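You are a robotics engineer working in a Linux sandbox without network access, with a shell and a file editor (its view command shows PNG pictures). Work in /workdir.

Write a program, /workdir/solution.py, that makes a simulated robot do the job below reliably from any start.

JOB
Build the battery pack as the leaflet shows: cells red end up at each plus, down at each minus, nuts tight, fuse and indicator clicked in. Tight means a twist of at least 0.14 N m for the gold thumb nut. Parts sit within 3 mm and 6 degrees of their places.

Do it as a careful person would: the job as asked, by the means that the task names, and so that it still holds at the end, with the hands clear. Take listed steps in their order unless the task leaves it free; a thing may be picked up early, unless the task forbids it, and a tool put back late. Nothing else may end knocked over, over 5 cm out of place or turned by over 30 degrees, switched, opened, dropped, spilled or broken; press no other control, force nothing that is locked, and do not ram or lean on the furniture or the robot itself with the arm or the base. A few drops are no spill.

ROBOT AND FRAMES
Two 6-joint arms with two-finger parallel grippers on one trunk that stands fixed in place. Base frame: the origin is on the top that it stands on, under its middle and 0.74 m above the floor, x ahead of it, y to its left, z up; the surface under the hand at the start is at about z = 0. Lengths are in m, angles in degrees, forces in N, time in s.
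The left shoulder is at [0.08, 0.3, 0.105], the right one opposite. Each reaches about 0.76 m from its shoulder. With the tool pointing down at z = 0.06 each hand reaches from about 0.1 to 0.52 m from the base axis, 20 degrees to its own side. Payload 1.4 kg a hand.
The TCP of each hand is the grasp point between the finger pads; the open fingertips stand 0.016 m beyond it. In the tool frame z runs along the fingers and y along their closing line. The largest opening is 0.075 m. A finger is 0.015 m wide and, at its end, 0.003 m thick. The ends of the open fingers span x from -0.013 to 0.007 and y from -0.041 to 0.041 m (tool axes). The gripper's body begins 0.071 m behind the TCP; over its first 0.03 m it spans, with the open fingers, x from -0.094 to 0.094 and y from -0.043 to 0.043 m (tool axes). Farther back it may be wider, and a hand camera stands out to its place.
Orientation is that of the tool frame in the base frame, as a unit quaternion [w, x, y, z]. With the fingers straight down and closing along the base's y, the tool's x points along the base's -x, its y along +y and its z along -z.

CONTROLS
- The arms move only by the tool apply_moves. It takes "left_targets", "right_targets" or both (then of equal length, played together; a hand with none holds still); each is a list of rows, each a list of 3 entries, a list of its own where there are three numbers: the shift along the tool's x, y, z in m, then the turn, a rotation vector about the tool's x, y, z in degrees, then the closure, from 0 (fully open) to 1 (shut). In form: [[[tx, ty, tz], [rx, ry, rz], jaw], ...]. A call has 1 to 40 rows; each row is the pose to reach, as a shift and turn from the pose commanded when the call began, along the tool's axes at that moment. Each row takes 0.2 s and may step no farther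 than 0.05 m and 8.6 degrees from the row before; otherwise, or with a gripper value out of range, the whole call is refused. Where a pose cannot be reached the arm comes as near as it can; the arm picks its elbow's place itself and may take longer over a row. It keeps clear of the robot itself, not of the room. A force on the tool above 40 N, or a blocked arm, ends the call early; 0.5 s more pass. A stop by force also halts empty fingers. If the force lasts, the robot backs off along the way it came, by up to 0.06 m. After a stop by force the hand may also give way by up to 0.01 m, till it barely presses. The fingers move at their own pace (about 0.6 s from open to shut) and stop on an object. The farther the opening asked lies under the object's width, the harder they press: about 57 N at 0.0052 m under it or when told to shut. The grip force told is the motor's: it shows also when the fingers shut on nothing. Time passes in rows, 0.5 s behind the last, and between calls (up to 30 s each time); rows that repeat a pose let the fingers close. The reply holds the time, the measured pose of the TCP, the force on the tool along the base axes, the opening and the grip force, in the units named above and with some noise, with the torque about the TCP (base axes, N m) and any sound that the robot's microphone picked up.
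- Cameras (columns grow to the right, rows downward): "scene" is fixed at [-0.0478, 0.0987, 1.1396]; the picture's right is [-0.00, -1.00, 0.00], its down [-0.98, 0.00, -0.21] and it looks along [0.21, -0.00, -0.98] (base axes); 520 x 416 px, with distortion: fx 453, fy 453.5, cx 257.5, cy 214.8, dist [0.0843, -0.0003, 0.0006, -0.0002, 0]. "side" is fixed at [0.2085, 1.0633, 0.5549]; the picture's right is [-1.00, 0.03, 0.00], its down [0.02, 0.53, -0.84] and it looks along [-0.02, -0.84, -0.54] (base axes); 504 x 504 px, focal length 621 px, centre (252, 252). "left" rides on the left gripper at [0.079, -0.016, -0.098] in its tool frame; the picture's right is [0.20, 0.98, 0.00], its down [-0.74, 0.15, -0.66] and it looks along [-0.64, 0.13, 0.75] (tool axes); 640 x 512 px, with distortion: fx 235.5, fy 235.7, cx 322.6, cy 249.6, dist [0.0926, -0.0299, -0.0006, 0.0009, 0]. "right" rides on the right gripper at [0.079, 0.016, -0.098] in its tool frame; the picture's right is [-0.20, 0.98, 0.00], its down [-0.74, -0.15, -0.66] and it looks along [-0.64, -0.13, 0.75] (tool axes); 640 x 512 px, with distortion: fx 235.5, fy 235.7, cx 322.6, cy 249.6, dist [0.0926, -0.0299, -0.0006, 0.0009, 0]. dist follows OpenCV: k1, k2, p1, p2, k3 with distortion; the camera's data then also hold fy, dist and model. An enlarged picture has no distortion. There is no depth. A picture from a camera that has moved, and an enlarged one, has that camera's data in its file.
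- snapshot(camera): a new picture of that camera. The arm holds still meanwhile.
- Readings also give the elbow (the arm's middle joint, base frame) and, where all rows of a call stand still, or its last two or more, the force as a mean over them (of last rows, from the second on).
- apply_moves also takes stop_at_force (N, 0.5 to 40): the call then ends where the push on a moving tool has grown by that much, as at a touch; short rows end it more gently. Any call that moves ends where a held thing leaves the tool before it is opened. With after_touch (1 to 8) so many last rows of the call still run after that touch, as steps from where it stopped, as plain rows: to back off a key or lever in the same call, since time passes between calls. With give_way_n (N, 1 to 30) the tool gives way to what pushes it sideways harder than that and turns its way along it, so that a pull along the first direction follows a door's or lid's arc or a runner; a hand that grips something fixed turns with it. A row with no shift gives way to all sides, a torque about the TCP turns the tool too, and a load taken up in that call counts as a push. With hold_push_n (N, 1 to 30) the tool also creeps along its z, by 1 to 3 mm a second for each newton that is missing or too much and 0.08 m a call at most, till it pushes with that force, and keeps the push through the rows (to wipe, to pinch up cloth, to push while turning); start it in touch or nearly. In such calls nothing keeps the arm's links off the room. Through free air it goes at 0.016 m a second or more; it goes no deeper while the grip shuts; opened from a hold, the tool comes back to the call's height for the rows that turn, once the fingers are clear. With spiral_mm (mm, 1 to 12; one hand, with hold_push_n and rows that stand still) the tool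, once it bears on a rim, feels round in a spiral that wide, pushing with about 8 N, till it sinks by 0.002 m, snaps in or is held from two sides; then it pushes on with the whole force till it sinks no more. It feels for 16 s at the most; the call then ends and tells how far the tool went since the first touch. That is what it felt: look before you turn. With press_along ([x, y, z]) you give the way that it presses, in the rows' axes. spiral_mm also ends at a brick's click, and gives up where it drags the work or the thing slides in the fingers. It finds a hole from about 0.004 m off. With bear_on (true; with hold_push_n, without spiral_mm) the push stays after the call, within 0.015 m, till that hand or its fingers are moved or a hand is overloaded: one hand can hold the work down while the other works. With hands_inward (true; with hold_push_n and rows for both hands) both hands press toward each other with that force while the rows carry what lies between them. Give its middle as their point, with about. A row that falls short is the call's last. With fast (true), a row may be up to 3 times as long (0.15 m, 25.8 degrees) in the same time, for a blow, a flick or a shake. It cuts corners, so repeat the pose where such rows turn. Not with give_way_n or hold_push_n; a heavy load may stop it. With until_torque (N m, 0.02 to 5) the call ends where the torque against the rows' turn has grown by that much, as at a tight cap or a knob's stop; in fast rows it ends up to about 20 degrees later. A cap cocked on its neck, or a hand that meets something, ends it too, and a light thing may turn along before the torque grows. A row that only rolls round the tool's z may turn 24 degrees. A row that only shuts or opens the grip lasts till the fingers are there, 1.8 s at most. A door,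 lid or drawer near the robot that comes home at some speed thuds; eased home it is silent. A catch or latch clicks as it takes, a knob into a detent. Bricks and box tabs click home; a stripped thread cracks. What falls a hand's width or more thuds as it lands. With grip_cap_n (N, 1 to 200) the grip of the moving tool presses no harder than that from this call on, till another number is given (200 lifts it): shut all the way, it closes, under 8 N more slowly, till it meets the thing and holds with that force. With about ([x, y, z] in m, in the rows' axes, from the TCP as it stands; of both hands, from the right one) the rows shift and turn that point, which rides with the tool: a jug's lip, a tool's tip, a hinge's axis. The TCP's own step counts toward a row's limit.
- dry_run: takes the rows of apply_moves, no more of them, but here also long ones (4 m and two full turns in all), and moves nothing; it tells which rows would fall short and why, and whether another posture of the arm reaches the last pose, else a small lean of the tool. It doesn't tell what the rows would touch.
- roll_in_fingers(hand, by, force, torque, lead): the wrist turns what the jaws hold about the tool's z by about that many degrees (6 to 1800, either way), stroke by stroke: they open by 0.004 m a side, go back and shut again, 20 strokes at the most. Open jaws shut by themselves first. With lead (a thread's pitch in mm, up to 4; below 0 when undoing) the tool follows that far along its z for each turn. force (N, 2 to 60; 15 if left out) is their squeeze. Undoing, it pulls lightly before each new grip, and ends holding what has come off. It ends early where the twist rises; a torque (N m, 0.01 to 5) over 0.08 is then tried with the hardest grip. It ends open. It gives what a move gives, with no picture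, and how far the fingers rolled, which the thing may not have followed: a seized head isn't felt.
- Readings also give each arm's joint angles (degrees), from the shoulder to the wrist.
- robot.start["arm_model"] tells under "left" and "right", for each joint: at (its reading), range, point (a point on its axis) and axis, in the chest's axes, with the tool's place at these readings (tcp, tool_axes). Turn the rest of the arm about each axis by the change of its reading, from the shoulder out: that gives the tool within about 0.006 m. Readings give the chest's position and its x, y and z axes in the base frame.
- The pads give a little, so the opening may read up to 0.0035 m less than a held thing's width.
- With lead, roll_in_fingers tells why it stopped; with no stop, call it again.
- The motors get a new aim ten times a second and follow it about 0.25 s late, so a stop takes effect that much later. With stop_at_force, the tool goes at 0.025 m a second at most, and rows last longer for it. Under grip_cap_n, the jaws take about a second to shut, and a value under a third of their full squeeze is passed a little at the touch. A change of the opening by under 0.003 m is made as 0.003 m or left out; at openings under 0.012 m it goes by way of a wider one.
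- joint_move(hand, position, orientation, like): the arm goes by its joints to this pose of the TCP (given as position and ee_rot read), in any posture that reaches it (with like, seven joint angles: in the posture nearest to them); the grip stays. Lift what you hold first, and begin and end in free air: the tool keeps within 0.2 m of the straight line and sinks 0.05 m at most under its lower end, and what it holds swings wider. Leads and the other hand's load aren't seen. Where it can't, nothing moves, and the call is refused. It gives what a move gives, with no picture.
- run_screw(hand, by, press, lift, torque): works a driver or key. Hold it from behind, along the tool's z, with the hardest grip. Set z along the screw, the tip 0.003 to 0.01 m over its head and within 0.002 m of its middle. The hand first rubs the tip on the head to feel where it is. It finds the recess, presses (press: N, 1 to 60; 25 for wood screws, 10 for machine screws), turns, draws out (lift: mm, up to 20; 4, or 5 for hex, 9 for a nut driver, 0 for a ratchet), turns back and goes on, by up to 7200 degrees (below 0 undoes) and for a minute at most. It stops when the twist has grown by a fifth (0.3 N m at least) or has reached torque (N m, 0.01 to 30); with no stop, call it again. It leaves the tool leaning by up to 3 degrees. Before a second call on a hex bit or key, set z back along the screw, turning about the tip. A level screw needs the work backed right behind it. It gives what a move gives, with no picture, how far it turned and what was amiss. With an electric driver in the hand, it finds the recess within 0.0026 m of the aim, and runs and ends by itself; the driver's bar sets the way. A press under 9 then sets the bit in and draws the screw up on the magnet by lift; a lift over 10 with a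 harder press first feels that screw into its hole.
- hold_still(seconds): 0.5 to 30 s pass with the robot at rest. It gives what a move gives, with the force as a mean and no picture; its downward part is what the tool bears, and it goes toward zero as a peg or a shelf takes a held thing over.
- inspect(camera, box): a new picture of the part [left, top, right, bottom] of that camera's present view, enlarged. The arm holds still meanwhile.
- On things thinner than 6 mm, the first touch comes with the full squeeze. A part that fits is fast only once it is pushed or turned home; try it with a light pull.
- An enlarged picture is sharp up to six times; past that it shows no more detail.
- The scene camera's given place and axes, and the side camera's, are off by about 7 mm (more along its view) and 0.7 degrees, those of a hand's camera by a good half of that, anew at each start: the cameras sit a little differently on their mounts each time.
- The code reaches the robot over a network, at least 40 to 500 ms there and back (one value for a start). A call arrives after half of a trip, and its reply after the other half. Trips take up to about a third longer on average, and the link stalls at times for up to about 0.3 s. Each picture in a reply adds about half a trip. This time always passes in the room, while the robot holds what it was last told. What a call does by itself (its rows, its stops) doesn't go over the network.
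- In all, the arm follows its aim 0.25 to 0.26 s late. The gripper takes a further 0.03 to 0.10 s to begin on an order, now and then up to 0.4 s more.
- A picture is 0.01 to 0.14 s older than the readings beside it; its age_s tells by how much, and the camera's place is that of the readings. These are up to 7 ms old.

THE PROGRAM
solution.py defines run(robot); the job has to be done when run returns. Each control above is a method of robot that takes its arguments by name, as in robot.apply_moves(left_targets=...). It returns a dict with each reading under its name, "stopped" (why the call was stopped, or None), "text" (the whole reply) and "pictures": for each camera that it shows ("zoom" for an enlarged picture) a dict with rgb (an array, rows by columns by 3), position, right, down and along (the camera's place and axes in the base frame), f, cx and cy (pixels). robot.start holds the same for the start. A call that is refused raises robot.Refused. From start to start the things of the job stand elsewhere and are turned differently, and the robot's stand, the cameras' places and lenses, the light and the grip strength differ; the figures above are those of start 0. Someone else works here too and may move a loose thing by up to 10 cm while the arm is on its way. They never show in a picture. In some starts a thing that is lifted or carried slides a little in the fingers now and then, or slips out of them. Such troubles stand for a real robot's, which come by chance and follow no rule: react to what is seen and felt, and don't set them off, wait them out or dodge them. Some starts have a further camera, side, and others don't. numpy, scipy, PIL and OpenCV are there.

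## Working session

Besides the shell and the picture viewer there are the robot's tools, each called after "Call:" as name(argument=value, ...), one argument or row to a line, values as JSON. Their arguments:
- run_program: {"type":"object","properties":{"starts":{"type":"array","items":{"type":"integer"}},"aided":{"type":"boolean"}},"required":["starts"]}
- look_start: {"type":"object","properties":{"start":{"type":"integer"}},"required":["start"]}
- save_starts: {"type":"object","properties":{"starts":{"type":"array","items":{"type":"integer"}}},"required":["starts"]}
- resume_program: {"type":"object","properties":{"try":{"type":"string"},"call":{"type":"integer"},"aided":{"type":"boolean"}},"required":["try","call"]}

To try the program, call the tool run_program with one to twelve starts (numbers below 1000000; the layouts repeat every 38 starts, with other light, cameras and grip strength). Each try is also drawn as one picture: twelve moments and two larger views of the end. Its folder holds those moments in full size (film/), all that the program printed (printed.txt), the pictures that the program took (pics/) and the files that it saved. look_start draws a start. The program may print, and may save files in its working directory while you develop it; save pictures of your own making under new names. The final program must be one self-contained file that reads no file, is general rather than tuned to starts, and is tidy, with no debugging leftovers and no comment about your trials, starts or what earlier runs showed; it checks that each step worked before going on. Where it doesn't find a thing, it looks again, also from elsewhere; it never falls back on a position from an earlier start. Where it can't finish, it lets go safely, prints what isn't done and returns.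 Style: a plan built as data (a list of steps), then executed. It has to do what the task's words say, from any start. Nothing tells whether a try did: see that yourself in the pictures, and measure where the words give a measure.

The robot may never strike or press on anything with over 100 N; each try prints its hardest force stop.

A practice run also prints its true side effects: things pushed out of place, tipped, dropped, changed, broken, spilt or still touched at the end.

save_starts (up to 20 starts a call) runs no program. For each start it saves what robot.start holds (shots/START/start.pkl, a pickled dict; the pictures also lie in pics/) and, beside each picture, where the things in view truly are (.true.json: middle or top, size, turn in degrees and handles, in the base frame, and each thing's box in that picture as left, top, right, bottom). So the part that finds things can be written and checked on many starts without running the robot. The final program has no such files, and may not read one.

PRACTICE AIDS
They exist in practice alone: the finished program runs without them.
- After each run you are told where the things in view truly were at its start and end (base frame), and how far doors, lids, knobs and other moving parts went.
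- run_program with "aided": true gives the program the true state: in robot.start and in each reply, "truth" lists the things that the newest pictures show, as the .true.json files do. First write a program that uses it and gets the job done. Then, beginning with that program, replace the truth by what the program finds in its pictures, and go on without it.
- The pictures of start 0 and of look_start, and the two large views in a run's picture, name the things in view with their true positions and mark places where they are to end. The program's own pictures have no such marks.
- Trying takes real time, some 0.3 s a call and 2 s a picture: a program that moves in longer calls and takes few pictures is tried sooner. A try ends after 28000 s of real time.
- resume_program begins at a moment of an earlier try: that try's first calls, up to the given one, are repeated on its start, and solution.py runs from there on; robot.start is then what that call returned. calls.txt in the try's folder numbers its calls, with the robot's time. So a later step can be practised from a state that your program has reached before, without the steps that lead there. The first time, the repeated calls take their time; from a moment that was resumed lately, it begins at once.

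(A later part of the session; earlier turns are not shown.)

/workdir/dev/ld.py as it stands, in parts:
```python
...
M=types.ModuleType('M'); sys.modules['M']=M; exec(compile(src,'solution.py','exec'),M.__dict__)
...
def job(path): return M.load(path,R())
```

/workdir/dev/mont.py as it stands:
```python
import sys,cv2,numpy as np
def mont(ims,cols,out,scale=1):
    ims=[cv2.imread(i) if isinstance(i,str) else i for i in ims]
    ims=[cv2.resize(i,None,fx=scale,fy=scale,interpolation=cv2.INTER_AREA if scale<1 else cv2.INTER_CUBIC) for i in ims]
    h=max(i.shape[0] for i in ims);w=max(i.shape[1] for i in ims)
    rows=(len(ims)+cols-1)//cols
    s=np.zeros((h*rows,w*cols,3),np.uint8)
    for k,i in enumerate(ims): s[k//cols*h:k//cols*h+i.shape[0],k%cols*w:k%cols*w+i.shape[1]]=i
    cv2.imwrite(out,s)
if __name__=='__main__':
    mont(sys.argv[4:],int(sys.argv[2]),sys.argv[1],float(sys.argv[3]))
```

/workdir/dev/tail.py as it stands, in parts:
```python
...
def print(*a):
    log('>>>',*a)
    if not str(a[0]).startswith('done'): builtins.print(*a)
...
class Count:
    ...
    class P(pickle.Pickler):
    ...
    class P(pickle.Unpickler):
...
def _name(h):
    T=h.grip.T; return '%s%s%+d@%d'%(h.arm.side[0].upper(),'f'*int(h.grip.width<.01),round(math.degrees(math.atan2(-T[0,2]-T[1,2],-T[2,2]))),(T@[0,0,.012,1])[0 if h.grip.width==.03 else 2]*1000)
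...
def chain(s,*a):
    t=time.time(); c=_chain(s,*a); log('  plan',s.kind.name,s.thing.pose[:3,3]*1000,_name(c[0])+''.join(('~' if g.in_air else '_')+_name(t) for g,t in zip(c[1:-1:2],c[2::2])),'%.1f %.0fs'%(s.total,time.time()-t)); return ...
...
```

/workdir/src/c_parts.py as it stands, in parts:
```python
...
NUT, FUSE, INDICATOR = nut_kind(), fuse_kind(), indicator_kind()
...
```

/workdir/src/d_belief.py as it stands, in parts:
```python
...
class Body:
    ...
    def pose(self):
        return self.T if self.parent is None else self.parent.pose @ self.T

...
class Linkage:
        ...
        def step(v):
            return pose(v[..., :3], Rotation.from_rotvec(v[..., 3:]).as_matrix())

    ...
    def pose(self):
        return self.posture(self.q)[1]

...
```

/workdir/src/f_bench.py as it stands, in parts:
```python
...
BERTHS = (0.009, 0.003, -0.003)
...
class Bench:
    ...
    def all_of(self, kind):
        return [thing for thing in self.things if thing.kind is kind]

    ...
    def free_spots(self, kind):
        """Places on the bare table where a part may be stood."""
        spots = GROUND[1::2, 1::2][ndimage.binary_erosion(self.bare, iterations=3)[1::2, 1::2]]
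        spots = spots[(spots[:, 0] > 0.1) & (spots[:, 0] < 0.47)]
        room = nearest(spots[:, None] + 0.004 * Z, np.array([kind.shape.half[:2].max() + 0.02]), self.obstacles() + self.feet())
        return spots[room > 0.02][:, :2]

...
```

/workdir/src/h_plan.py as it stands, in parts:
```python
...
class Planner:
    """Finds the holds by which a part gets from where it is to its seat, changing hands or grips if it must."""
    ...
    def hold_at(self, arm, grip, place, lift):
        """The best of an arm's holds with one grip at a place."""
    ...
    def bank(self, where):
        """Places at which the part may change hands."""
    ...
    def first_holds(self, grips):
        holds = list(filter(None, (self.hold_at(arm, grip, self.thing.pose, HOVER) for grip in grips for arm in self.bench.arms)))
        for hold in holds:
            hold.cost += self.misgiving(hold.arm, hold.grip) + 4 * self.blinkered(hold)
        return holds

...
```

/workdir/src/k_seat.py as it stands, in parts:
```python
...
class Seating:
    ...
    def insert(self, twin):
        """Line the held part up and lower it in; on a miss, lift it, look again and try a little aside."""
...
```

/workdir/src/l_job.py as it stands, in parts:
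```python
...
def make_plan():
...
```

```bash
cd /workdir; cat src/h_plan.py; sed -n 125,160p src/c_parts.py; cat dev/ld.py
```

```text
import heapq
import itertools

from g_eyes import *

# ------------------------------------------------- which hand holds it how

JAW_SPARE = 0.016
HOVER, AIR_BACK = 0.035, 0.04
EXCHANGE_COST, SLANT_COST = 5.0, 40.0


def in_mm(length):
    return int(round(length / MM))


def strain(room):
    """The cost of coming so near a joint's limit (degrees)."""
    return np.where(room > JOINT_ROOM, np.maximum(9 - room, 0) ** 2 / 25 + 0.2 / (1 + np.abs(room) / 10), np.inf)


def crowding(room):
    """The cost of having so little room (m)."""
    return np.where(room > -0.0012, (np.maximum(0.005 - room, 0) / 0.003) ** 2, np.inf)


def backed(T, way):
    return T @ pose((0, 0, -way))


def raised(T, way):
    return shifted(T, way * Z)


class Hold:
    """An arm's grip on a part that is at a place; grasp is the tool's pose in the part's frame."""

    def __init__(self, arm, grip, place, twin, cost):
        self.arm, self.grip, self.place, self.twin, self.cost = arm, grip, place, twin, cost
        self.grasp = twin @ grip.T
        self.tool = place @ self.grasp
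        self.opening = grip.width + JAW_SPARE
        self.in_air = False


class Planner:
    """Finds the holds by which a part gets from where it is to its seat, changing hands or grips if it must."""

    def __init__(self, bench, thing):
        self.bench, self.thing, self.kind = bench, thing, thing.kind
        self.obstacles = bench.obstacles([thing])
        self.banks, self.tables = {}, {}

    def strains(self, arm, grip, places, away, way):
        """For each place and twin of the part, the strain of holding it there and going so far away."""
        tools = places[:, None] @ self.kind.twins @ grip.T
        cost = np.full(tools.shape[:2], np.inf)
        near = arm.chain.room(arm.chain.solve(tools)) > -7
        near[:, 1:] &= not grip.rough
        if near.any():
            q = arm.readings_for(np.stack([tools[near], away(tools[near], way)]))
            cost[near] = strain(arm.chain.room(q).min(0)) + np.abs(q[0, :, 5]) / 600
        return cost

    def crowded(self, hold, lift):
        """The cost of the want of room to take a part up from a place or to put it there, and of balks near it."""
        arm, room = hold.arm, self.bench.room
        q = arm.readings_for(np.array([raised(hold.tool, h) for h in (0, 0.012, 0.026, lift)]))
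        least = room(arm, q, in_mm(hold.opening), self.obstacles + [(self.kind.shape, hold.place)]).min()
        if least > -0.0012:
            least = min(least, room(arm, q[:1], in_mm(hold.grip.width), self.obstacles)[0],
                        room(arm, q[-1:], in_mm(hold.grip.width), self.obstacles, (self.kind, inv(hold.grasp)))[0] + 0.003)
        return float(crowding(least)) + 1.5 * sum(gap(arm.chain.tool(barred), hold.tool)[0] < 0.1 for barred in arm.barred)

    def blinkered(self, hold):
        """Whether something stands between the hand's camera and the part as the hand comes down on it."""
        eye, middle = (raised(hold.tool, 0.02) @ hold.arm.camera.T)[:3, 3], carry(hold.place, self.kind.shape.middle)
        ray = np.linspace(middle, eye, 24)[None, 4:]
        return nearest(ray, np.zeros(1), [(thing.shape, thing.pose) for thing in self.bench.pack()])[0] < 0.003

    def misgiving(self, arm, grip):
        """The cost of a grip, which grows each time that one like it has let the arm down."""
        def alike(other):
            return abs(other.width - grip.width) < 0.004 and min(gap(twin @ other.T, grip.T)[1] for twin in self.kind.twins) < 25

        return grip.cost + 2.5 * sum(each is arm and alike(other) for each, other in self.bench.misgivings)

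    def hold_at(self, arm, grip, place, lift):
        """The best of an arm's holds with one grip at a place."""
        cost = self.strains(arm, grip, place[None], raised, lift)[0]
        best = None
        for k in np.argsort(cost):
            if cost[k] >= (best.cost if best else np.inf):
                break
            hold = Hold(arm, grip, place, self.kind.twins[k], cost[k])
            hold.cost += self.crowded(hold, lift)
            if hold.cost < (best.cost if best else np.inf):
                best = hold
        return best

    def bank(self, where):
        """Places at which the part may change hands."""
        if where not in self.banks:
            rng = self.bench.rng
            if where == "air":
                count = 12000 // len(self.kind.twins) + 600
                middles = rng.uniform([0.16, -0.14, 0.11], [0.42, 0.14, 0.26], (count, 3))
                places = pose(middles, Rotation.random(count, rng).as_matrix()) @ pose(-self.kind.shape.middle)
            else:
                rest = min(self.kind.rests, key=lambda rest: angle(rest[2, :3], self.thing.pose[2, :3]))
                if self.kind in (CELL, SPACER, BRIDGE) and abs(rest[2, 2]) < 0.5:
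                    rest = self.kind.rests[0]
                yaws = [0] if self.kind.round else range(0, 360 // len(self.kind.twins), 20)
                places = np.array([flat(x, y, 0, yaw) @ rest for x, y in self.bench.free_spots(self.kind) for yaw in yaws])
            self.banks[where] = places.reshape(-1, 4, 4)
        return self.banks[where]

    def table(self, where, arm, grip):
        key = (where, arm, grip)
        if key not in self.tables:
            away, way = (backed, AIR_BACK) if where == "air" else (raised, HOVER)
            self.tables[key] = self.strains(arm, grip, self.bank(where), away, way)
        return self.tables[key]

    def on_table(self, giver, taker):
        """The holds for standing the part on a free spot and taking it anew."""
        cost = self.table("table", *giver).min(1, initial=np.inf) + self.table("table", *taker).min(1, initial=np.inf)
        best = (np.inf, None, None)
        for k in np.argsort(cost)[:6]:
            if cost[k] + 0.3 < best[0]:
                put = self.hold_at(*giver, self.bank("table")[k], HOVER)
                take = put and self.hold_at(*taker, self.bank("table")[k], HOVER)
                if take and put.cost + take.cost < best[0]:
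                    best = (put.cost + take.cost, put, take)
        return best

    def hands_apart(self, giver, taker):
        """For each twin of the taker's grip, the cost of the want of room between the hands and round the part."""
        (first, held), (second, grip) = giver, taker
        tools = self.kind.twins @ grip.T
        least = np.inf
        for shut, wide in ((held.width, grip.width + JAW_SPARE), (held.width + JAW_SPARE, grip.width)):
            skin, margins = hand_skin(second.side, in_mm(wide))
            others = [(hand_shape(first.side, in_mm(shut)), held.T)] + [(self.kind.shape, pose())] * (wide > grip.width)
            least = np.minimum(least, nearest(spread_over(tools, skin), margins, others) - 0.002)
        return crowding(least - 0.004 * (np.abs(tools[:, :3, 1] @ held.T[:3, 1]) > 0.95))

    def in_air(self, giver, taker):
        """The holds for passing the part from hand to hand."""
        best = (np.inf, None, None)
        apart = self.hands_apart(giver, taker)
        if np.isinf(apart).all():
            return best
        twins, count = self.kind.twins, len(self.kind.twins)
        gives, takes = self.table("air", *giver), self.table("air", *taker)
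        useful = np.flatnonzero(np.isfinite(gives.min(1) + takes.min(1)))
        cost = gives[useful, :, None] + takes[useful, None, :] + apart[(np.arange(count) - np.arange(count)[:, None]) % count]
        cost += 4 * self.bank("air")[useful, 2, 3][:, None, None]
        pairs = cost.reshape(len(useful), count * count)
        for k in np.argsort(pairs.min(1))[:12]:
            i, j = divmod(pairs[k].argmin(), count)
            if pairs[k].min() + 0.3 < best[0]:
                place = self.bank("air")[useful[k]] @ twins[i]
                give, take = Hold(*giver, place, twins[0], 0), Hold(*taker, place, twins[(j - i) % count], 0)
                total = pairs[k].min() + self.crowded_in_air(give, take)
                best = min(best, (total, give, take), key=lambda option: option[0])
        return best

    def crowded_in_air(self, give, take):
        q = [hold.arm.readings_for(np.array([hold.tool, backed(hold.tool, AIR_BACK)])) for hold in (give, take)]
        least = np.inf
        for hold, own, mate, theirs in ((give, q[0], take, q[1]), (take, q[1], give, q[0])):
            wide, load = in_mm(hold.opening), (self.kind, inv(hold.grasp))
            least = min(least, self.bench.room(hold.arm, own, wide, self.obstacles, load).min() - 0.012,
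                        self.bench.room(hold.arm, own, wide, [], None, (theirs[0], in_mm(mate.grip.width))).min())
        return float(crowding(least))

    def rough_grips(self):
        """Grips from all round on a small part as it lies."""
        corners = carry(self.thing.pose, self.kind.shape.corners)
        middle, low = carry(self.thing.pose, self.kind.shape.middle), corners[:, 2].min()
        for yaw, tilt in itertools.product(range(0, 360, 15), (0, 15, -15, 30, -30, -45, -60)):
            across = (corners - middle) @ rot(Z, yaw)[:, 1]
            grip = pinch(np.r_[middle[:2], low + 0.006] / MM, yaw, tilt, 2 * np.abs(across).max() / MM, depth=2.5 - abs(tilt) / 30)
            if grip.width < FULL_OPENING - JAW_SPARE:
                yield Grip(inv(self.thing.pose) @ grip.T, grip.width, grip.depth, abs(tilt) / 30 + grip.width / 0.01, rough=True)

    def first_holds(self, grips):
        holds = list(filter(None, (self.hold_at(arm, grip, self.thing.pose, HOVER) for grip in grips for arm in self.bench.arms)))
        for hold in holds:
            hold.cost += self.misgiving(hold.arm, hold.grip) + 4 * self.blinkered(hold)
        return holds

    def letting_go(self, arm, grip):
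        """A hold in which the part, or the fingers, just touch a free spot, however it will lie."""
        rng, spots = self.bench.rng, self.bench.free_spots(self.kind)
        for tilt, spot in itertools.product((0, 30, -30, 60, -60), rng.permutation(spots)[:40]):
            tool = pose((0, 0, 0), rot(Z, rng.uniform(0, 360)) @ rot(Y, tilt) @ DOWN)
            points = np.vstack([carry(inv(grip.T), self.kind.shape.corners), hand_shape(arm.side, in_mm(grip.width)).solids[0].corners])
            hold = self.hold_at(arm, grip, shifted(tool, np.r_[spot, -carry(tool, points)[:, 2].min()]) @ inv(grip.T), HOVER)
            if hold:
                return hold
        raise Trouble(f"there is no place to put the {self.kind.name} down")

    def chain(self, seat, lift, firm):
        """The cheapest holds, in turn, from where the part is to the seat: taken, then given up and taken anew, then seated.

        A part that needs a firm push is best seated with an upright tool."""
        arms, thing = self.bench.arms, self.thing
        holder = thing.parent if isinstance(thing.parent, Arm) else None
        nodes = [(arm, grip) for arm in arms for grip in self.kind.grips]
        if holder:
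            grip = holder.grip_now()
            starts = [Hold(holder, grip, thing.pose, np.eye(4), grip.cost)]
        else:
            starts = self.first_holds(self.kind.grips) or self.first_holds(self.kind.edge_grips) or sorted(
                self.first_holds(self.rough_grips()), key=lambda hold: hold.cost)[:6]
        last = nodes + [(holder, starts[0].grip)] if holder and not holder.grip.rough else nodes
        ends = {node: self.hold_at(*node, seat, lift) for node in last}
        ends = {node: hold for node, hold in ends.items() if hold}
        costs = {node: self.misgiving(*node) for node in last}
        for hold in ends.values():
            hold.cost += firm * SLANT_COST * (1 - hold.tool[2, 2] ** 2) ** 2
        if not starts or not ends:
            raise Trouble(f"no hand can {'seat' if starts else 'take'} the {self.kind.name}")
        least = min(hold.cost + costs[node] for node, hold in ends.items())

        def to_go(node):
            return min(ends[node].cost if node in ends else np.inf, EXCHANGE_COST + least)

        order = itertools.count()
        queue = [(hold.cost + to_go((hold.arm, hold.grip)), next(order), hold.cost, [hold], None) for hold in starts]
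        heapq.heapify(queue)
        reached, tried, best = set(), 0, (np.inf, None)
        while queue and queue[0][0] + tried / 60 < best[0] and tried < 1500:
            _, _, cost, holds, coming = heapq.heappop(queue)
            node = (holds[-1].arm, holds[-1].grip)
            if coming is None and node not in reached:
                reached.add(node)
                if node in ends and cost + ends[node].cost < best[0]:
                    best = (cost + ends[node].cost, holds + [ends[node]])
                for other in nodes if len(holds) < 7 else ():
                    for way in (self.in_air,) * (other[0] is not node[0] and not node[1].rough) + (self.on_table,):
                        rough = cost + EXCHANGE_COST + costs[other] + 0.5
                        heapq.heappush(queue, (rough + to_go(other), next(order), cost, holds, (way, other)))
            elif coming is not None and coming[1] not in reached:
                way, other = coming
                extra, give, take = way(node, other)
                tried += 1
                if take:
                    give.in_air = way == self.in_air
                    cost += EXCHANGE_COST + costs[other] + extra
                    heapq.heappush(queue, (cost + to_go(other), next(order), cost, holds + [give, take], None))
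        self.tried = tried
        if best[1] is None:
            raise Trouble(f"no way was found to bring the {self.kind.name} to its seat")
        self.total = best[0]
        return best[1]
                    6 if abs(tilt) < 30 else 0)
              for size in (0, 20, 40, 47, 55, 62, 70, 80, 90, 100, 112, 125) for tilt in sorted({size, -size})]
    return Kind("fuse", Shape(solids), 180, grips, [(X, 88), (Y, 90), (X, 180)])


def indicator_kind():
    plug = Solid(np.vstack([oblong(0, 5, INDICATOR_PLUG, 12, 4.9), oblong(0, 5, 0.8, 12, 4.9), oblong(0, 5, 0, 11, 4)]), "dark")
    solids = [block(0, 0, INDICATOR_PLUG + 0.2, 20, 36, 21.9, "blue", 2, 0.6), plug]
    marks = [Mark(oblong(0, 2.2, 20.2, 30, 13), "dark"), Mark(ring(12, -7.4, 20.6, 2.0), "bright")]
    grips = [pinch((0, 0, 14), yaw, tilt, 36, abs(90 - abs(90 - abs(tilt))) / 30, 5 - 3 * abs(math.sin(math.radians(tilt))))
             for yaw in (90, -90) for tilt in (0, 15, -15, 30, -30, 45, -45, 60, -60, 90, -90, 135, -135, 180)]
    return Kind("indicator", Shape(solids, marks), 360, grips, [(X, 23), (X, 180), (X, 90), (X, -90)])


def leaflet_kind():
    def patch(left, right, low, high, cue):
        return Mark(on_leaflet(oblong((left + right) / 2, (low + high) / 2, 0, right - left, high - low)), cue)

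    sheet = patch(-210, 210, 0, 297, "any")
    stand = Solid(np.vstack([sheet.outline / MM, [[-210, 200, 0], [210, 200, 0]]]), "none")
    return Kind("leaflet", Shape([stand], [sheet, patch(8, 193, 12.7, 76, "dark"), patch(111, 146, 33.1, 54.3, "any"),
                                           patch(54, 78.5, 38.6, 49.3, "orange"), patch(34, 47, 30, 59, "red")]))


def on_leaflet(points):
    """Points on the leaflet's sloping sheet, from their places across it and up it."""
    return np.asarray(points, float) @ rot(X, 58.5).T


LEAFLET = leaflet_kind()
TRAY = Kind("cell tray", Shape([block(0, 0, 0, 16, 144, 88, "none", 3)], [Mark(oblong(0, 0, 16, 144, 88, 3), "bright")]), 180)
HOLDER = Kind("fuse holder", Shape([block(0, 0, 0, 10, 96, 32, "dark", 2)]), 180)
REST = Kind("rest", Shape([block(0, 0, 0, 6, 132, 104, "none")] + [block(x, 0, 0, 16, 16, 104, "none") for x in (-58, 58)]), 180)
BASE, CELL, SPACER, BRIDGE = base_kind(), cell_kind(), spacer_kind(), bridge_kind()
NUT, FUSE, INDICATOR = nut_kind(), fuse_kind(), indicator_kind()

import sys,os,types,pickle
os.chdir('/tmp')
src=open('/workdir/solution.py').read()
M=types.ModuleType('M'); sys.modules['M']=M; exec(compile(src,'solution.py','exec'),M.__dict__)
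globals().update({k:v for k,v in M.__dict__.items() if not k.startswith('__') and k!='print'})
os.chdir('/workdir')
class R:
    n=0;t=0
def job(path): return M.load(path,R())
```

```bash
cd /workdir; for s in 31 47 23; do echo == $s; grep -v -E "creep|pack " runs/052_start$s/log.txt | awk '/STEP 4/{f=1} f' | head -22 | cut -c1-200; ls runs/052_start$s | grep "^s4"; done; echo == 3;  grep -v -E "creep|pack " runs/052_start3/log.txt | awk '/STEP 2/{f=1} f' | head -22 | cut -c1-200
```

```text
== 31
c291 t393 STEP 4 indicator clicked in real 485
c296 t402   find indicator blue left 1.00@0.11,0.16 1.00@0.11,0.16 0.80@0.11,0.17 0.80@0.10,0.16
c296 t402   found ['indicator'] missing []
c296 t402   plan indicator [106.33 156.69  -1.29] L+24@9_L+0@13 11.2 10s
c299 t410     look l ind 1.00/218 d0.9 a0.7
c302 t412     look l ind 1.00/216 d0.2 a0.1
c305 t418     gripped w 24.8 F 14
c306 t419   plan indicator [105.59 156.78  29.44] L+24@8_L+0@13 11.3 1s
c308 t423    !! apply_moves {} stopped in row 7 (left hand): the held thing left the tool; the commanded pose is now the measured one
c308 t423 >>> indicator clicked in: the left arm was stopped: stopped in row 7 (left hand): the held thing left the tool; the commanded pose is now the measured one
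c324 t431   find indicator blue scene 0.94@0.18,0.17 0.92@0.18,0.17 0.73@0.18,0.17 0.71@0.18,0.19
c324 t431   found ['indicator'] missing []
c327 t439   find indicator blue left 0.96@0.18,0.17 0.96@0.18,0.17 0.84@0.18,0.19 0.84@0.18,0.19
c327 t439   found ['indicator'] missing []
c327 t439 >>> indicator clicked in: no way was found to bring the indicator to its seat
c331 t474 >>> indicator clicked in: no way was found to bring the indicator to its seat
c335 t508 >>> indicator clicked in: no way was found to bring the indicator to its seat
c339 t542 >>> indicator clicked in: no way was found to bring the indicator to its seat
c343 t576 >>> indicator clicked in: no way was found to bring the indicator to its seat
c347 t610 >>> indicator clicked in: no way was found to bring the indicator to its seat
c351 t644 >>> indicator clicked in: no way was found to bring the indicator to its seat
c355 t678 >>> indicator clicked in: no way was found to bring the indicator to its seat
s4_291.pkl
== 47
c371 t373 STEP 4 indicator clicked in real 462
c376 t381   find indicator blue left 0.79@0.15,0.22 0.79@0.15,0.22 0.73@0.14,0.22 0.72@0.16,0.23
c376 t381   found ['indicator'] missing []
c376 t381 >>> indicator clicked in: no way was found to bring the indicator to its seat
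c380 t404 >>> indicator clicked in: no way was found to bring the indicator to its seat
c384 t424 >>> indicator clicked in: no way was found to bring the indicator to its seat
c388 t444 >>> indicator clicked in: no way was found to bring the indicator to its seat
c392 t464 >>> indicator clicked in: no way was found to bring the indicator to its seat
c396 t484 >>> indicator clicked in: no way was found to bring the indicator to its seat
c400 t504 >>> indicator clicked in: no way was found to bring the indicator to its seat
c404 t524 >>> indicator clicked in: no way was found to bring the indicator to its seat
c408 t543 >>> indicator clicked in: no way was found to bring the indicator to its seat
c412 t563 >>> indicator clicked in: no way was found to bring the indicator to its seat
c416 t582 >>> indicator clicked in: no way was found to bring the indicator to its seat
c420 t601 >>> indicator clicked in: no way was found to bring the indicator to its seat
c420 t601 >>> gave up: no way was found to bring the indicator to its seat
c420 t601 >>> not done: indicator clicked in
c426 t624 END real 923
s4_371.pkl
== 23
c230 t337 STEP 4 indicator clicked in real 444
c235 t344   find indicator blue right 0.78@0.24,-0.08 0.78@0.24,-0.08 0.73@0.24,-0.08 0.65@0.23,-0.08
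c235 t344   found ['indicator'] missing []
c235 t344 >>> indicator clicked in: no way was found to bring the indicator to its seat
c239 t379 >>> indicator clicked in: no way was found to bring the indicator to its seat
c243 t413 >>> indicator clicked in: no way was found to bring the indicator to its seat
c247 t448 >>> indicator clicked in: no way was found to bring the indicator to its seat
c251 t482 >>> indicator clicked in: no way was found to bring the indicator to its seat
c255 t516 >>> indicator clicked in: no way was found to bring the indicator to its seat
c259 t550 >>> indicator clicked in: no way was found to bring the indicator to its seat
c263 t584 >>> indicator clicked in: no way was found to bring the indicator to its seat
c267 t618 >>> indicator clicked in: no way was found to bring the indicator to its seat
c271 t652 >>> indicator clicked in: no way was found to bring the indicator to its seat
c275 t687 >>> indicator clicked in: no way was found to bring the indicator to its seat
c279 t721 >>> indicator clicked in: no way was found to bring the indicator to its seat
c279 t721 >>> gave up: no way was found to bring the indicator to its seat
c279 t721 >>> not done: indicator clicked in
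c285 t758 END real 1291
s4_230.pkl
== 3
c145 t165 STEP 2 bridge on the cells real 168
c145 t165   plan bridge [377.26 750.83  16.  ] L+30@0_L+0@0 12.2 97s
c148 t198     look l bri 0.95/274 d1.1 a0.4
c152 t201     look l bri 0.93/274 d1.2 a0.1
c157 t207     gripped w 29.1 F 58
c158 t209    !! apply_moves {} stopped in row 6 (left hand): the held thing left the tool; the commanded pose is now the measured one
c158 t209 >>> bridge on the cells: the left arm was stopped: stopped in row 6 (left hand): the held thing left the tool; the commanded pose is now the measured one
c174 t217   find bridge red scene 0.83@0.38,0.75 0.82@0.38,0.75 0.78@0.38,0.75 0.77@0.38,0.75
c174 t217   found ['bridge'] missing []
c177 t224   find bridge red left 0.80@0.37,0.76 0.73@0.37,0.76 0.73@0.37,0.76 0.52@0.36,0.74
c177 t224   found ['bridge'] missing []
c177 t224 >>> bridge on the cells: no way was found to bring the bridge to its seat
c181 t259 >>> bridge on the cells: no way was found to bring the bridge to its seat
c185 t293 >>> bridge on the cells: no way was found to bring the bridge to its seat
c189 t327 >>> bridge on the cells: no way was found to bring the bridge to its seat
c193 t362 >>> bridge on the cells: no way was found to bring the bridge to its seat
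c197 t396 >>> bridge on the cells: no way was found to bring the bridge to its seat
c201 t430 >>> bridge on the cells: no way was found to bring the bridge to its seat
c205 t464 >>> bridge on the cells: no way was found to bring the bridge to its seat
c209 t498 >>> bridge on the cells: no way was found to bring the bridge to its seat
c213 t532 >>> bridge on the cells: no way was found to bring the bridge to its seat
c217 t566 >>> bridge on the cells: no way was found to bring the bridge to its seat
```

```bash
cd /workdir; cat > /tmp/d1.py <<'E'
import sys,time; sys.path.insert(0,'/workdir/dev')
from ld import *
for p in sys.argv[1:]:
    j=job('/workdir/runs/'+p); b=j.bench
    th=b.all_of(INDICATOR)[0]; step=make_plan()[-1]
    print(p,th.pose[:3,3]*1000,th.pose[2,:3],[a.chain.foot for a in b.arms])
    seat=b.all_of(step.on)[0].pose@step.seat
    for berth in BERTHS:
        b.berth=berth; P=Planner(b,th); t=time.time()
        st=P.first_holds(P.kind.grips)
        print(berth,'starts',[(M._name(h),round(h.cost,1)) for h in st])
        ends=[P.hold_at(a,g,seat,step.clear) for a in b.arms for g in P.kind.grips]
        print('  ends',[(M._name(h),round(h.cost,1)) for h in ends if h])
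        print('  spots',len(b.free_spots(INDICATOR)),len(P.bank('table')))
        try: c=P.chain(seat,step.clear,True); print([M._name(h) for h in c])
        except Trouble as e: print(e,getattr(P,'tried',0),time.time()-t)
E
OMP_NUM_THREADS=1 python3 /tmp/d1.py 052_start47/s4_371.pkl 052_start23/s4_230.pkl; grep -n "BERTHS" src/*.py; grep -n -A22 "def free_spots" src/f_bench.py; grep -n -A12 "def grip_now" src/e_arm.py
```

```text
052_start47/s4_371.pkl [163.53 227.91  -1.31] [0.01 0.38 0.93] [array([0.06, 0.3 , 0.  ]), array([ 0.06, -0.3 ,  0.  ])]
0.009 starts [('L+15@13', np.float64(1.0)), ('L+30@14', np.float64(1.1)), ('L+45@14', np.float64(1.6))]
  ends [('L+0@13', np.float64(1.0)), ('L+15@13', np.float64(1.1)), ('L-15@13', np.float64(1.6)), ('L+30@14', np.float64(1.0)), ('L-30@14', np.float64(2.8)), ('L+45@14', np.float64(0.9)), ('L+0@13', np.float64(1.1)), ('L-15@13', np.float64(1.2)), ('L+15@13', np.float64(1.6)), ('L-30@14', np.float64(1.4)), ('L+30@14', np.float64(2.0)), ('L+45@14', np.float64(2.9)), ('R+15@13', np.float64(1.3)), ('R+30@14', np.float64(1.7)), ('R+45@14', np.float64(1.9)), ('R+60@14', np.float64(2.1))]
  spots 268 4824
['L+15@13', 'L+15@13']
0.003 starts [('L+15@13', np.float64(0.6)), ('L+30@14', np.float64(1.1)), ('L+45@14', np.float64(1.6))]
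  ends [('L+0@13', np.float64(1.0)), ('L+15@13', np.float64(1.1)), ('L-15@13', np.float64(1.6)), ('L+30@14', np.float64(1.0)), ('L-30@14', np.float64(2.8)), ('L+45@14', np.float64(0.9)), ('L+0@13', np.float64(1.1)), ('L-15@13', np.float64(1.2)), ('L+15@13', np.float64(1.6)), ('L-30@14', np.float64(1.4)), ('L+30@14', np.float64(2.0)), ('L+45@14', np.float64(2.9)), ('R+15@13', np.float64(1.3)), ('R+30@14', np.float64(1.7)), ('R+45@14', np.float64(1.9)), ('R+60@14', np.float64(2.1))]
  spots 268 4824
['L+15@13', 'L+15@13']
-0.003 starts [('L+0@13', np.float64(4.2)), ('L+15@13', np.float64(0.6)), ('L+30@14', np.float64(1.1)), ('L+45@14', np.float64(1.6))]
  ends [('L+0@13', np.float64(1.0)), ('L+15@13', np.float64(1.1)), ('L-15@13', np.float64(1.6)), ('L+30@14', np.float64(1.0)), ('L-30@14', np.float64(2.8)), ('L+45@14', np.float64(0.9)), ('L+0@13', np.float64(1.1)), ('L-15@13', np.float64(1.2)), ('L+15@13', np.float64(1.6)), ('L-30@14', np.float64(1.4)), ('L+30@14', np.float64(2.0)), ('L+45@14', np.float64(2.9)), ('R+15@13', np.float64(1.3)), ('R+30@14', np.float64(1.7)), ('R+45@14', np.float64(1.9)), ('R+60@14', np.float64(2.1))]
  spots 268 4824
['L+15@13', 'L+15@13']
052_start23/s4_230.pkl [246.81 -77.52  -1.42] [0.07 0.36 0.93] [array([0.06, 0.3 , 0.  ]), array([ 0.06, -0.3 ,  0.  ])]
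0.009 starts [('L+0@13', np.float64(0.9)), ('R+0@13', np.float64(0.8)), ('L+15@13', np.float64(3.2)), ('R+15@13', np.float64(2.8)), ('L-15@13', np.float64(1.6)), ('R-15@13', np.float64(1.4)), ('L-30@14', np.float64(4.2)), ('L+0@13', np.float64(0.6)), ('R+0@13', np.float64(0.5)), ('L-15@13', np.float64(1.0)), ('R-15@13', np.float64(0.9)), ('L+15@13', np.float64(0.8)), ('R+15@13', np.float64(2.1))]
  ends [('L-15@13', np.float64(1.2)), ('L-30@14', np.float64(1.6)), ('L-45@14', np.float64(1.8)), ('L-60@14', np.float64(1.9)), ('R+0@13', np.float64(1.2)), ('R-15@13', np.float64(1.1)), ('R-30@14', np.float64(1.4)), ('R-45@14', np.float64(1.6)), ('R-60@14', np.float64(1.7)), ('R+0@13', np.float64(1.7)), ('R-15@13', np.float64(0.9)), ('R-30@14', np.float64(0.9)), ('R-45@14', np.float64(0.8)), ('R-60@14', np.float64(2.5))]
  spots 178 3204
['R-15@13', 'R-15@13']
0.003 starts [('L+0@13', np.float64(0.9)), ('R+0@13', np.float64(0.8)), ('L+15@13', np.float64(3.2)), ('R+15@13', np.float64(2.8)), ('L-15@13', np.float64(1.6)), ('R-15@13', np.float64(1.4)), ('L-30@14', np.float64(4.2)), ('L+0@13', np.float64(0.6)), ('R+0@13', np.float64(0.5)), ('L-15@13', np.float64(1.0)), ('R-15@13', np.float64(0.9)), ('L+15@13', np.float64(0.8)), ('R+15@13', np.float64(2.1))]
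  ends [('L-15@13', np.float64(1.2)), ('L-30@14', np.float64(1.6)), ('L-45@14', np.float64(1.8)), ('L-60@14', np.float64(1.9)), ('R+0@13', np.float64(1.2)), ('R-15@13', np.float64(1.1)), ('R-30@14', np.float64(1.4)), ('R-45@14', np.float64(1.6)), ('R-60@14', np.float64(1.7)), ('R+0@13', np.float64(1.7)), ('R-15@13', np.float64(0.9)), ('R-30@14', np.float64(0.9)), ('R-45@14', np.float64(0.8)), ('R-60@14', np.float64(2.5))]
  spots 178 3204
['R-15@13', 'R-15@13']
-0.003 starts [('L+0@13', np.float64(0.9)), ('R+0@13', np.float64(0.8)), ('L+15@13', np.float64(3.2)), ('R+15@13', np.float64(2.8)), ('L-15@13', np.float64(1.6)), ('R-15@13', np.float64(1.4)), ('L-30@14', np.float64(4.2)), ('L+0@13', np.float64(0.6)), ('R+0@13', np.float64(0.5)), ('L-15@13', np.float64(1.0)), ('R-15@13', np.float64(0.9)), ('L+15@13', np.float64(0.8)), ('R+15@13', np.float64(2.1))]
  ends [('L-15@13', np.float64(1.2)), ('L-30@14', np.float64(1.6)), ('L-45@14', np.float64(1.8)), ('L-60@14', np.float64(1.9)), ('R+0@13', np.float64(1.2)), ('R-15@13', np.float64(1.1)), ('R-30@14', np.float64(1.4)), ('R-45@14', np.float64(1.6)), ('R-60@14', np.float64(1.7)), ('R+0@13', np.float64(1.7)), ('R-15@13', np.float64(0.9)), ('R-30@14', np.float64(0.9)), ('R-45@14', np.float64(0.8)), ('R-60@14', np.float64(2.5))]
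  spots 178 3204
['R-15@13', 'R-15@13']
src/f_bench.py:9:BERTHS = (0.009, 0.003, -0.003)
src/f_bench.py:79:        self.berth, self.misgivings = BERTHS[0], []
src/j_work.py:205:        for self.bench.berth, thing in itertools.product(BERTHS, things):
src/l_job.py:235:        failure, self.bench.berth, self.bench.misgivings, in_hand = None, BERTHS[0], [], 0
153:    def free_spots(self, kind):
154-        """Places on the bare table where a part may be stood."""
155-        spots = GROUND[1::2, 1::2][ndimage.binary_erosion(self.bare, iterations=3)[1::2, 1::2]]
156-        spots = spots[(spots[:, 0] > 0.1) & (spots[:, 0] < 0.47)]
157-        room = nearest(spots[:, None] + 0.004 * Z, np.array([kind.shape.half[:2].max() + 0.02]), self.obstacles() + self.feet())
158-        return spots[room > 0.02][:, :2]
159-
160-    def leg(self, arm, a, b):
161-        """Readings at short steps from a to b."""
162-        T = arm.chain.tool(np.linspace(a, b, 5))
163-        length = sum(max(far / 0.012, turn / 4.0) for far, turn in map(gap, T, T[1:]))
164-        return np.linspace(a, b, math.ceil(length) + 2)
165-
166-    def routes(self, start, goal):
167-        """Chains of readings from start to goal, the plain ones first."""
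168-        def raised(q, by):
169-            return q + by * np.array([0, -1, 0.12, 0.25, 0, 0])
170-
171-        lifts = (0, 3, 7, 12, 20, 30)
172-        for a, b in sorted(((a, b) for a in lifts for b in lifts), key=lambda ab: sum(ab) + 0.3 * abs(ab[0] - ab[1])):
173-            yield [start, raised(start, a), raised(goal, b), goal]
174-        for _ in range(250):
175-            a, b = self.rng.choice(lifts, 2)
51:    def grip_now(self):
52-        """The grip on the held part, as it was last seen."""
53-        return Grip(inv(self.held.T), self.grip.width, self.grip.depth, self.grip.cost, self.grip.rough)
54-
55-    def limbs(self):
56-        """The upper arm, forearm and wrist as a shape in the base frame."""
57-        if self.limbs_at is not self.q:
58-            joints = self.posture(self.q)[0]
59-            ball = np.vstack([ring(0, 0, 0, 1, 6), ring(0, 0, 0.8, 0.6, 3), ring(0, 0, -0.8, 0.6, 3, 60)])
60-            self.limbs_at, self.limbs_shape = self.q, Shape(
61-                Solid(np.vstack([a + r * ball, b + r * ball]) / MM, "none") for a, b, r in zip(joints, joints[1:], LINK_RADII))
62-        return self.limbs_shape
63-
```

```bash
cd /workdir; python3 dev/mont.py view/m.png 2 0.8 runs/052_start47/f0376.jpg runs/052_start23/f0235.jpg runs/052_start31/f0327.jpg runs/052_start3/f0177.jpg; sed -n 1,181p src/i_find.py; sed -n 205,225p src/i_find.py
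```

```text
from h_plan import *

# ------------------------------------------------------- finding the things

HUES = {"red": (-14, 11), "orange": (11, 33), "yellow": (33, 70), "blue": (198, 245)}
WORK_RADIUS = 0.53
REST_HEIGHT, REST_SPAN, IN_TRAY, IN_HOLDER = 0.016, 0.07, 0.004, 0.003
FIXTURES = (LEAFLET, TRAY, HOLDER, REST)

# What is looked for: the kind, how many, and the spots that give it away (colour, place on it in mm, area in mm2).
INVENTORY = [
    (LEAFLET, 1, [("orange", on_leaflet([66, 44, 0]), 40, 700), ("red", on_leaflet([40.5, 44.5, 0]), 60, 900)]),
    (BASE, 1, [("dark", (0, 0, 12), 5000, 22000), ("red", (-88, -22, 15), 60, 700)]),
    (BRIDGE, 1, [("red", (-64, 0, 8), 150, 1200)]),
    (SPACER, 1, [("yellow", (0, 0, 6), 1200, 9000)]),
    (TRAY, 1, [("bright", (0, 0, 16), 3000, 18000)] + [("red", (x, 27, 63), 60, 700) for x in (-52, 0, 52)]),
    (CELL, 6, [("red", (0, 0, 60), 50, 800)]),
    (INDICATOR, 1, [("blue", (0, 0, 13), 100, 1500)]),
    (FUSE, 1, [("orange", (0, 0, 15.5), 60, 800)]),
    (HOLDER, 1, [("dark", (0, 0, 8), 1200, 6000)]),
    (NUT, 2, [("yellow", (0, 0, 9), 30, 700), ("bright", (0, 0, 13), 60, 600), ("dark", (0, 0, 13), 8, 150)]),
]


def tints(view):
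    """The picture's hue, saturation and value, with the table's colour taken as white."""
    uv = np.mgrid[:view.size[0]:8, :view.size[1]:8].reshape(2, -1).T
    places = view.at_height(uv, 0.0)
    column, row = uv[(places[:, 0] > 0.08) & (places[:, 0] < 0.45) & (np.abs(places[:, 1]) < 1)].T
    table = np.median(view.smooth[row, column], 0) if len(row) else view.smooth.mean((0, 1))
    return np.moveaxis(cv2.cvtColor(view.smooth / np.maximum(table, 1), cv2.COLOR_RGB2HSV), 2, 0)


def spots_in(view):
    """For each colour, the middles of its patches and their areas (square radians)."""
    hue, saturation, value = tints(view)
    level = value / np.maximum(cv2.resize(ndimage.median_filter(value[::16, ::16], 21), value.shape[::-1]), 0.01)
    masks = {name: ((hue - low) % 360 < high - low) & (saturation > 0.3) & (value > 0.15) for name, (low, high) in HUES.items()}
    masks.update(dark=(level < 0.6) & (saturation < 0.5), bright=level > 1.12)
    spots = {}
    for name, mask in masks.items():
        mask = cv2.morphologyEx(mask.astype(np.uint8), cv2.MORPH_OPEN, np.ones((3, 3)))
        _, _, stats, middles = cv2.connectedComponentsWithStats(mask)
        spots[name] = (middles[1:], stats[1:, cv2.CC_STAT_AREA] / view.f.prod())
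    return spots


def on_ground(view, mask):
    """For each cell of the ground, whether it lies in a mask of the view or outside the picture."""
    uv = view.project(GROUND.reshape(-1, 3)).reshape(*GROUND.shape[:2], 2)
    size = max(round(view.f[0] / 180), 1)
    return (sample(cv2.blur(mask.astype(np.float32), (size, size)), uv) > 0.3) | ~view.within(uv, size + 3)


def unlike_table(view):
    """The pixels that show anything but bare table."""
    _, saturation, value = tints(view)
    log = np.log(value + 0.05)
    return (saturation > 0.22) | (np.abs(log) > 0.7) | (cv2.morphologyEx(log, cv2.MORPH_GRADIENT, np.ones((5, 5))) > 0.22)


def lying_spread(kind, T, shift, yaw, disturbed, on_table=False):
    """How a thing on the bench may be off a pose: by a shift (mm) and a yaw (degrees), and a little in its lie."""
    rise, lean = {LEAFLET: (4.0, 1.5), FUSE: (1.5, 4.0), INDICATOR: (2.0, 5.0), CELL: (1.0, 0.3)}.get(kind, (0.5, 0.3))
    if disturbed and kind.grips:
        rise, lean = (0.5, 2.0) if on_table else (3.0, max(lean, 3.0))
    upright = kind.round and abs(T[2, 2]) > 0.9
    return spread_of((shift, shift, rise), (lean, lean, 0.01 if upright else yaw), T[:3, :3])


class Sighting:
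    """A fit in a view, the share of the outline that was in sight, and how unusual that way of lying is."""

    def __init__(self, view, fit, share, oddity):
        self.view, self.fit = view, fit
        self.merit = fit.score * min(share / 0.7, 1) - oddity


class Finder:
    """Finds things in wide views by their colours and outlines."""

    def __init__(self, bench, eyes):
        self.bench, self.eyes = bench, eyes
        self.disturbed, self.mirages = False, []

    def arms_in(self, name):
        return [(shape, T, grow if name in CAMERA_MOUNTS else 0.012) for shape, T, grow in self.eyes.arm_hiders(self.bench.arms, name)]

    def prepared(self, view):
        view.arms, view.spots = self.arms_in(view.name), spots_in(view)
        return view

    def wanting(self, kind, count):
        return count - len(self.bench.all_of(kind))

    def missing(self):
        return [kind for kind, count, _ in INVENTORY if self.wanting(kind, count)]

    def hiders(self, view, thing=None):
        found = [(other.shape, other.pose, 0.001) for other in self.bench.things if other is not thing] + view.arms
        return [(shape, inv(view.pose) @ T, grow) for shape, T, grow in found]

    def over(self, kind, point):
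        """Whether a point is above a fixture."""
        return any((np.abs(carry(inv(fixture.pose), point))[:2] < fixture.shape.half[:2]).all() for fixture in self.bench.all_of(kind))

    def lies(self, kind):
        """The ways in which a kind of thing may lie, the usual ones first, and how odd each is.

        A nut that lies collar up also looks much like an upright one, but not the other way round."""
        usual = [pose()] if kind in FIXTURES + (BASE,) else kind.rests[:1] + [pose(IN_HOLDER * Z)] * (kind is FUSE)
        return [(lie, 0.0) for lie in usual] + [(lie, -0.12 if kind is NUT and lie[2, 2] < -0.9 else 0.04)
                                                 for lie in kind.rests[1:] if self.disturbed]

    def perch(self, kind, T):
        """The height of what a thing at the pose T stands on."""
        if kind in (SPACER, BRIDGE):
            return REST_HEIGHT if self.over(REST, T[:3, 3]) or not self.bench.all_of(REST) else 0.0
        return IN_TRAY if kind is CELL and T[2, 2] > 0.9 and self.over(TRAY, T[:3, 3]) else 0.0

    def guesses(self, view, kind, point, uv):
        """Poses that put a point of a thing at a pixel, with their spreads and oddities."""
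        step = min(math.degrees(0.016 / kind.shape.radius), 30)
        A = adjoint(pose(point * (X if kind is LEAFLET else 1)))
        for lie, oddity in self.lies(kind):
            upright = kind.round and abs(lie[2, 2]) > 0.9
            whole = 180 if len(kind.twins) == 2 and abs(lie[2, 2]) > 0.9 and not point[:2].any() else 360
            for yaw in (-98, -90, -82) if kind is LEAFLET else (0,) if upright else np.arange(0, whole, step):
                T = spin(Z, yaw) @ lie
                for _ in range(2):
                    T = raised(T, lie[2, 3] + self.perch(kind, T) - T[2, 3])
                    T = shifted(T, view.at_height(uv, carry(T, point)[2])[0] - carry(T, point))
                spread = lying_spread(kind, T, 2 + 30 * min(kind.shape.radius, 0.1), max(step / 3, 3), self.disturbed)
                yield T, A @ spread @ A.T, oddity

    def looks_of(self, kind):
        """A kind's shape; for the base, with what has been fitted to it."""
        return next((joined(thing, riders) for thing, riders in self.bench.lost.items() if thing.kind is kind), kind.shape)

    def unclaimed(self, eye, places):
        """Which places have no known part at them or before them, and no leaflet behind them."""
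        free, far = np.ones(len(places), bool), np.linalg.norm(places - eye, axis=1)
        for thing in self.bench.things:
            back = inv(thing.pose)
            for solid in () if thing.kind in FIXTURES[1:] else thing.shape.solids:
                hit, first = solid.crossing(carry(back, eye), carry(back, places), 0.001)
                free &= ~(hit & ((first < 1 + 0.015 / far) | (thing.kind is LEAFLET)))
        return free

    def sightings(self, view, kind, clue, count):
        """Fits of a kind of thing at those spots of a view that suit it best."""
        colour, point, least, most = clue
        point, (middles, areas) = np.array(point) * MM, view.spots[colour]
        places = view.at_height(middles, point[2])
        far = np.linalg.norm(places - view.pose[:3, 3], axis=1)
        sizes = areas * far ** 2 / MM ** 2
        squarely = (places - view.pose[:3, 3]) @ view.pose[:3, 2] / far
        likely = (sizes > least) & (sizes * squarely ** 3 < most) & self.unclaimed(view.pose[:3, 3], places)
        likely &= (places[:, 0] > -0.02) & (places[:, 0] < 0.7)
        for base in self.bench.all_of(BASE):
            likely &= np.linalg.norm(places - base.pose[:3, 3], axis=1) < WORK_RADIUS
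        shape, options = self.looks_of(kind), []
        for k in np.flatnonzero(likely):
            part = view.around(middles[k], (2 * kind.shape.radius + 0.02) * view.f[0] / far[k] + 10)
            trials = {}
            for T, spread, oddity in self.guesses(view, kind, point, middles[k]):
                fitter = Fitter(part, shape, inv(view.pose) @ T, spread)
                trials.setdefault(round(T[2, 2], 1), []).append((fitter.scatter(fitter.guess, 1.0, 120)[1].max(), oddity, fitter))
            options += [trial for group in trials.values() for trial in sorted(group, key=lambda trial: -trial[0])[:3]]
        hiders, found = self.hiders(view), []
        for _, oddity, fitter in sorted(options, key=lambda option: -option[0])[:(3 * count + 4) * (1 + self.disturbed)]:
            fit = fit_shape(fitter.view, shape, fitter.guess, 2 * fitter.spread, hiders)
            oddity += 0.15 * sum(seen is kind and gap(T, view.pose @ fit.T)[0] < 0.025 for seen, T in self.mirages)
            found.append(Sighting(view, fit, fit.count / max(len(outlines(fitter.view, shape, fit.T)[0]), 1), oddity))
        return found

    def clashes(self, kind, T):
        """Whether a thing at that pose would be inside another."""
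        inside = carry(T, kind.shape.middle + 0.3 * (kind.shape.corners - kind.shape.middle))
        return any(other.shape.distance(carry(inv(other.pose), inside), FAR).min() < -0.002 for other in self.bench.things)

                found.sort(key=lambda sighting: -sighting.merit)
                self.note(kind, clue, found)
                for sighting in found:
                    enough = GOOD_FIT if kind in (SPACER, TRAY, LEAFLET) else SURE_FIT
                    if (self.wanting(kind, count) and min(sighting.merit, sighting.fit.score) > enough
                            and not self.clashes(kind, sighting.view.pose @ sighting.fit.T)):
                        new.append(self.take_in(kind, sighting.view, sighting.fit))
            if kind is BASE and self.wanting(kind, count):
                break
        self.place_rest()
        return new

    def place_rest(self):
        """The rest is known from the two frames that lie on it."""
        frames = self.bench.all_of(SPACER) + self.bench.all_of(BRIDGE)
        if len(frames) == 2 and not self.bench.all_of(REST):
            spacer, bridge = frames
            side = np.sign((inv(bridge.pose) @ spacer.pose)[1, 3])
            rest = self.bench.add(REST, pose((0, side * REST_SPAN / 2, -REST_HEIGHT)), spread_of((1.5, 1.5, 0.3), 0.3))
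            rest.parent = bridge
            rest.attach(None)
```

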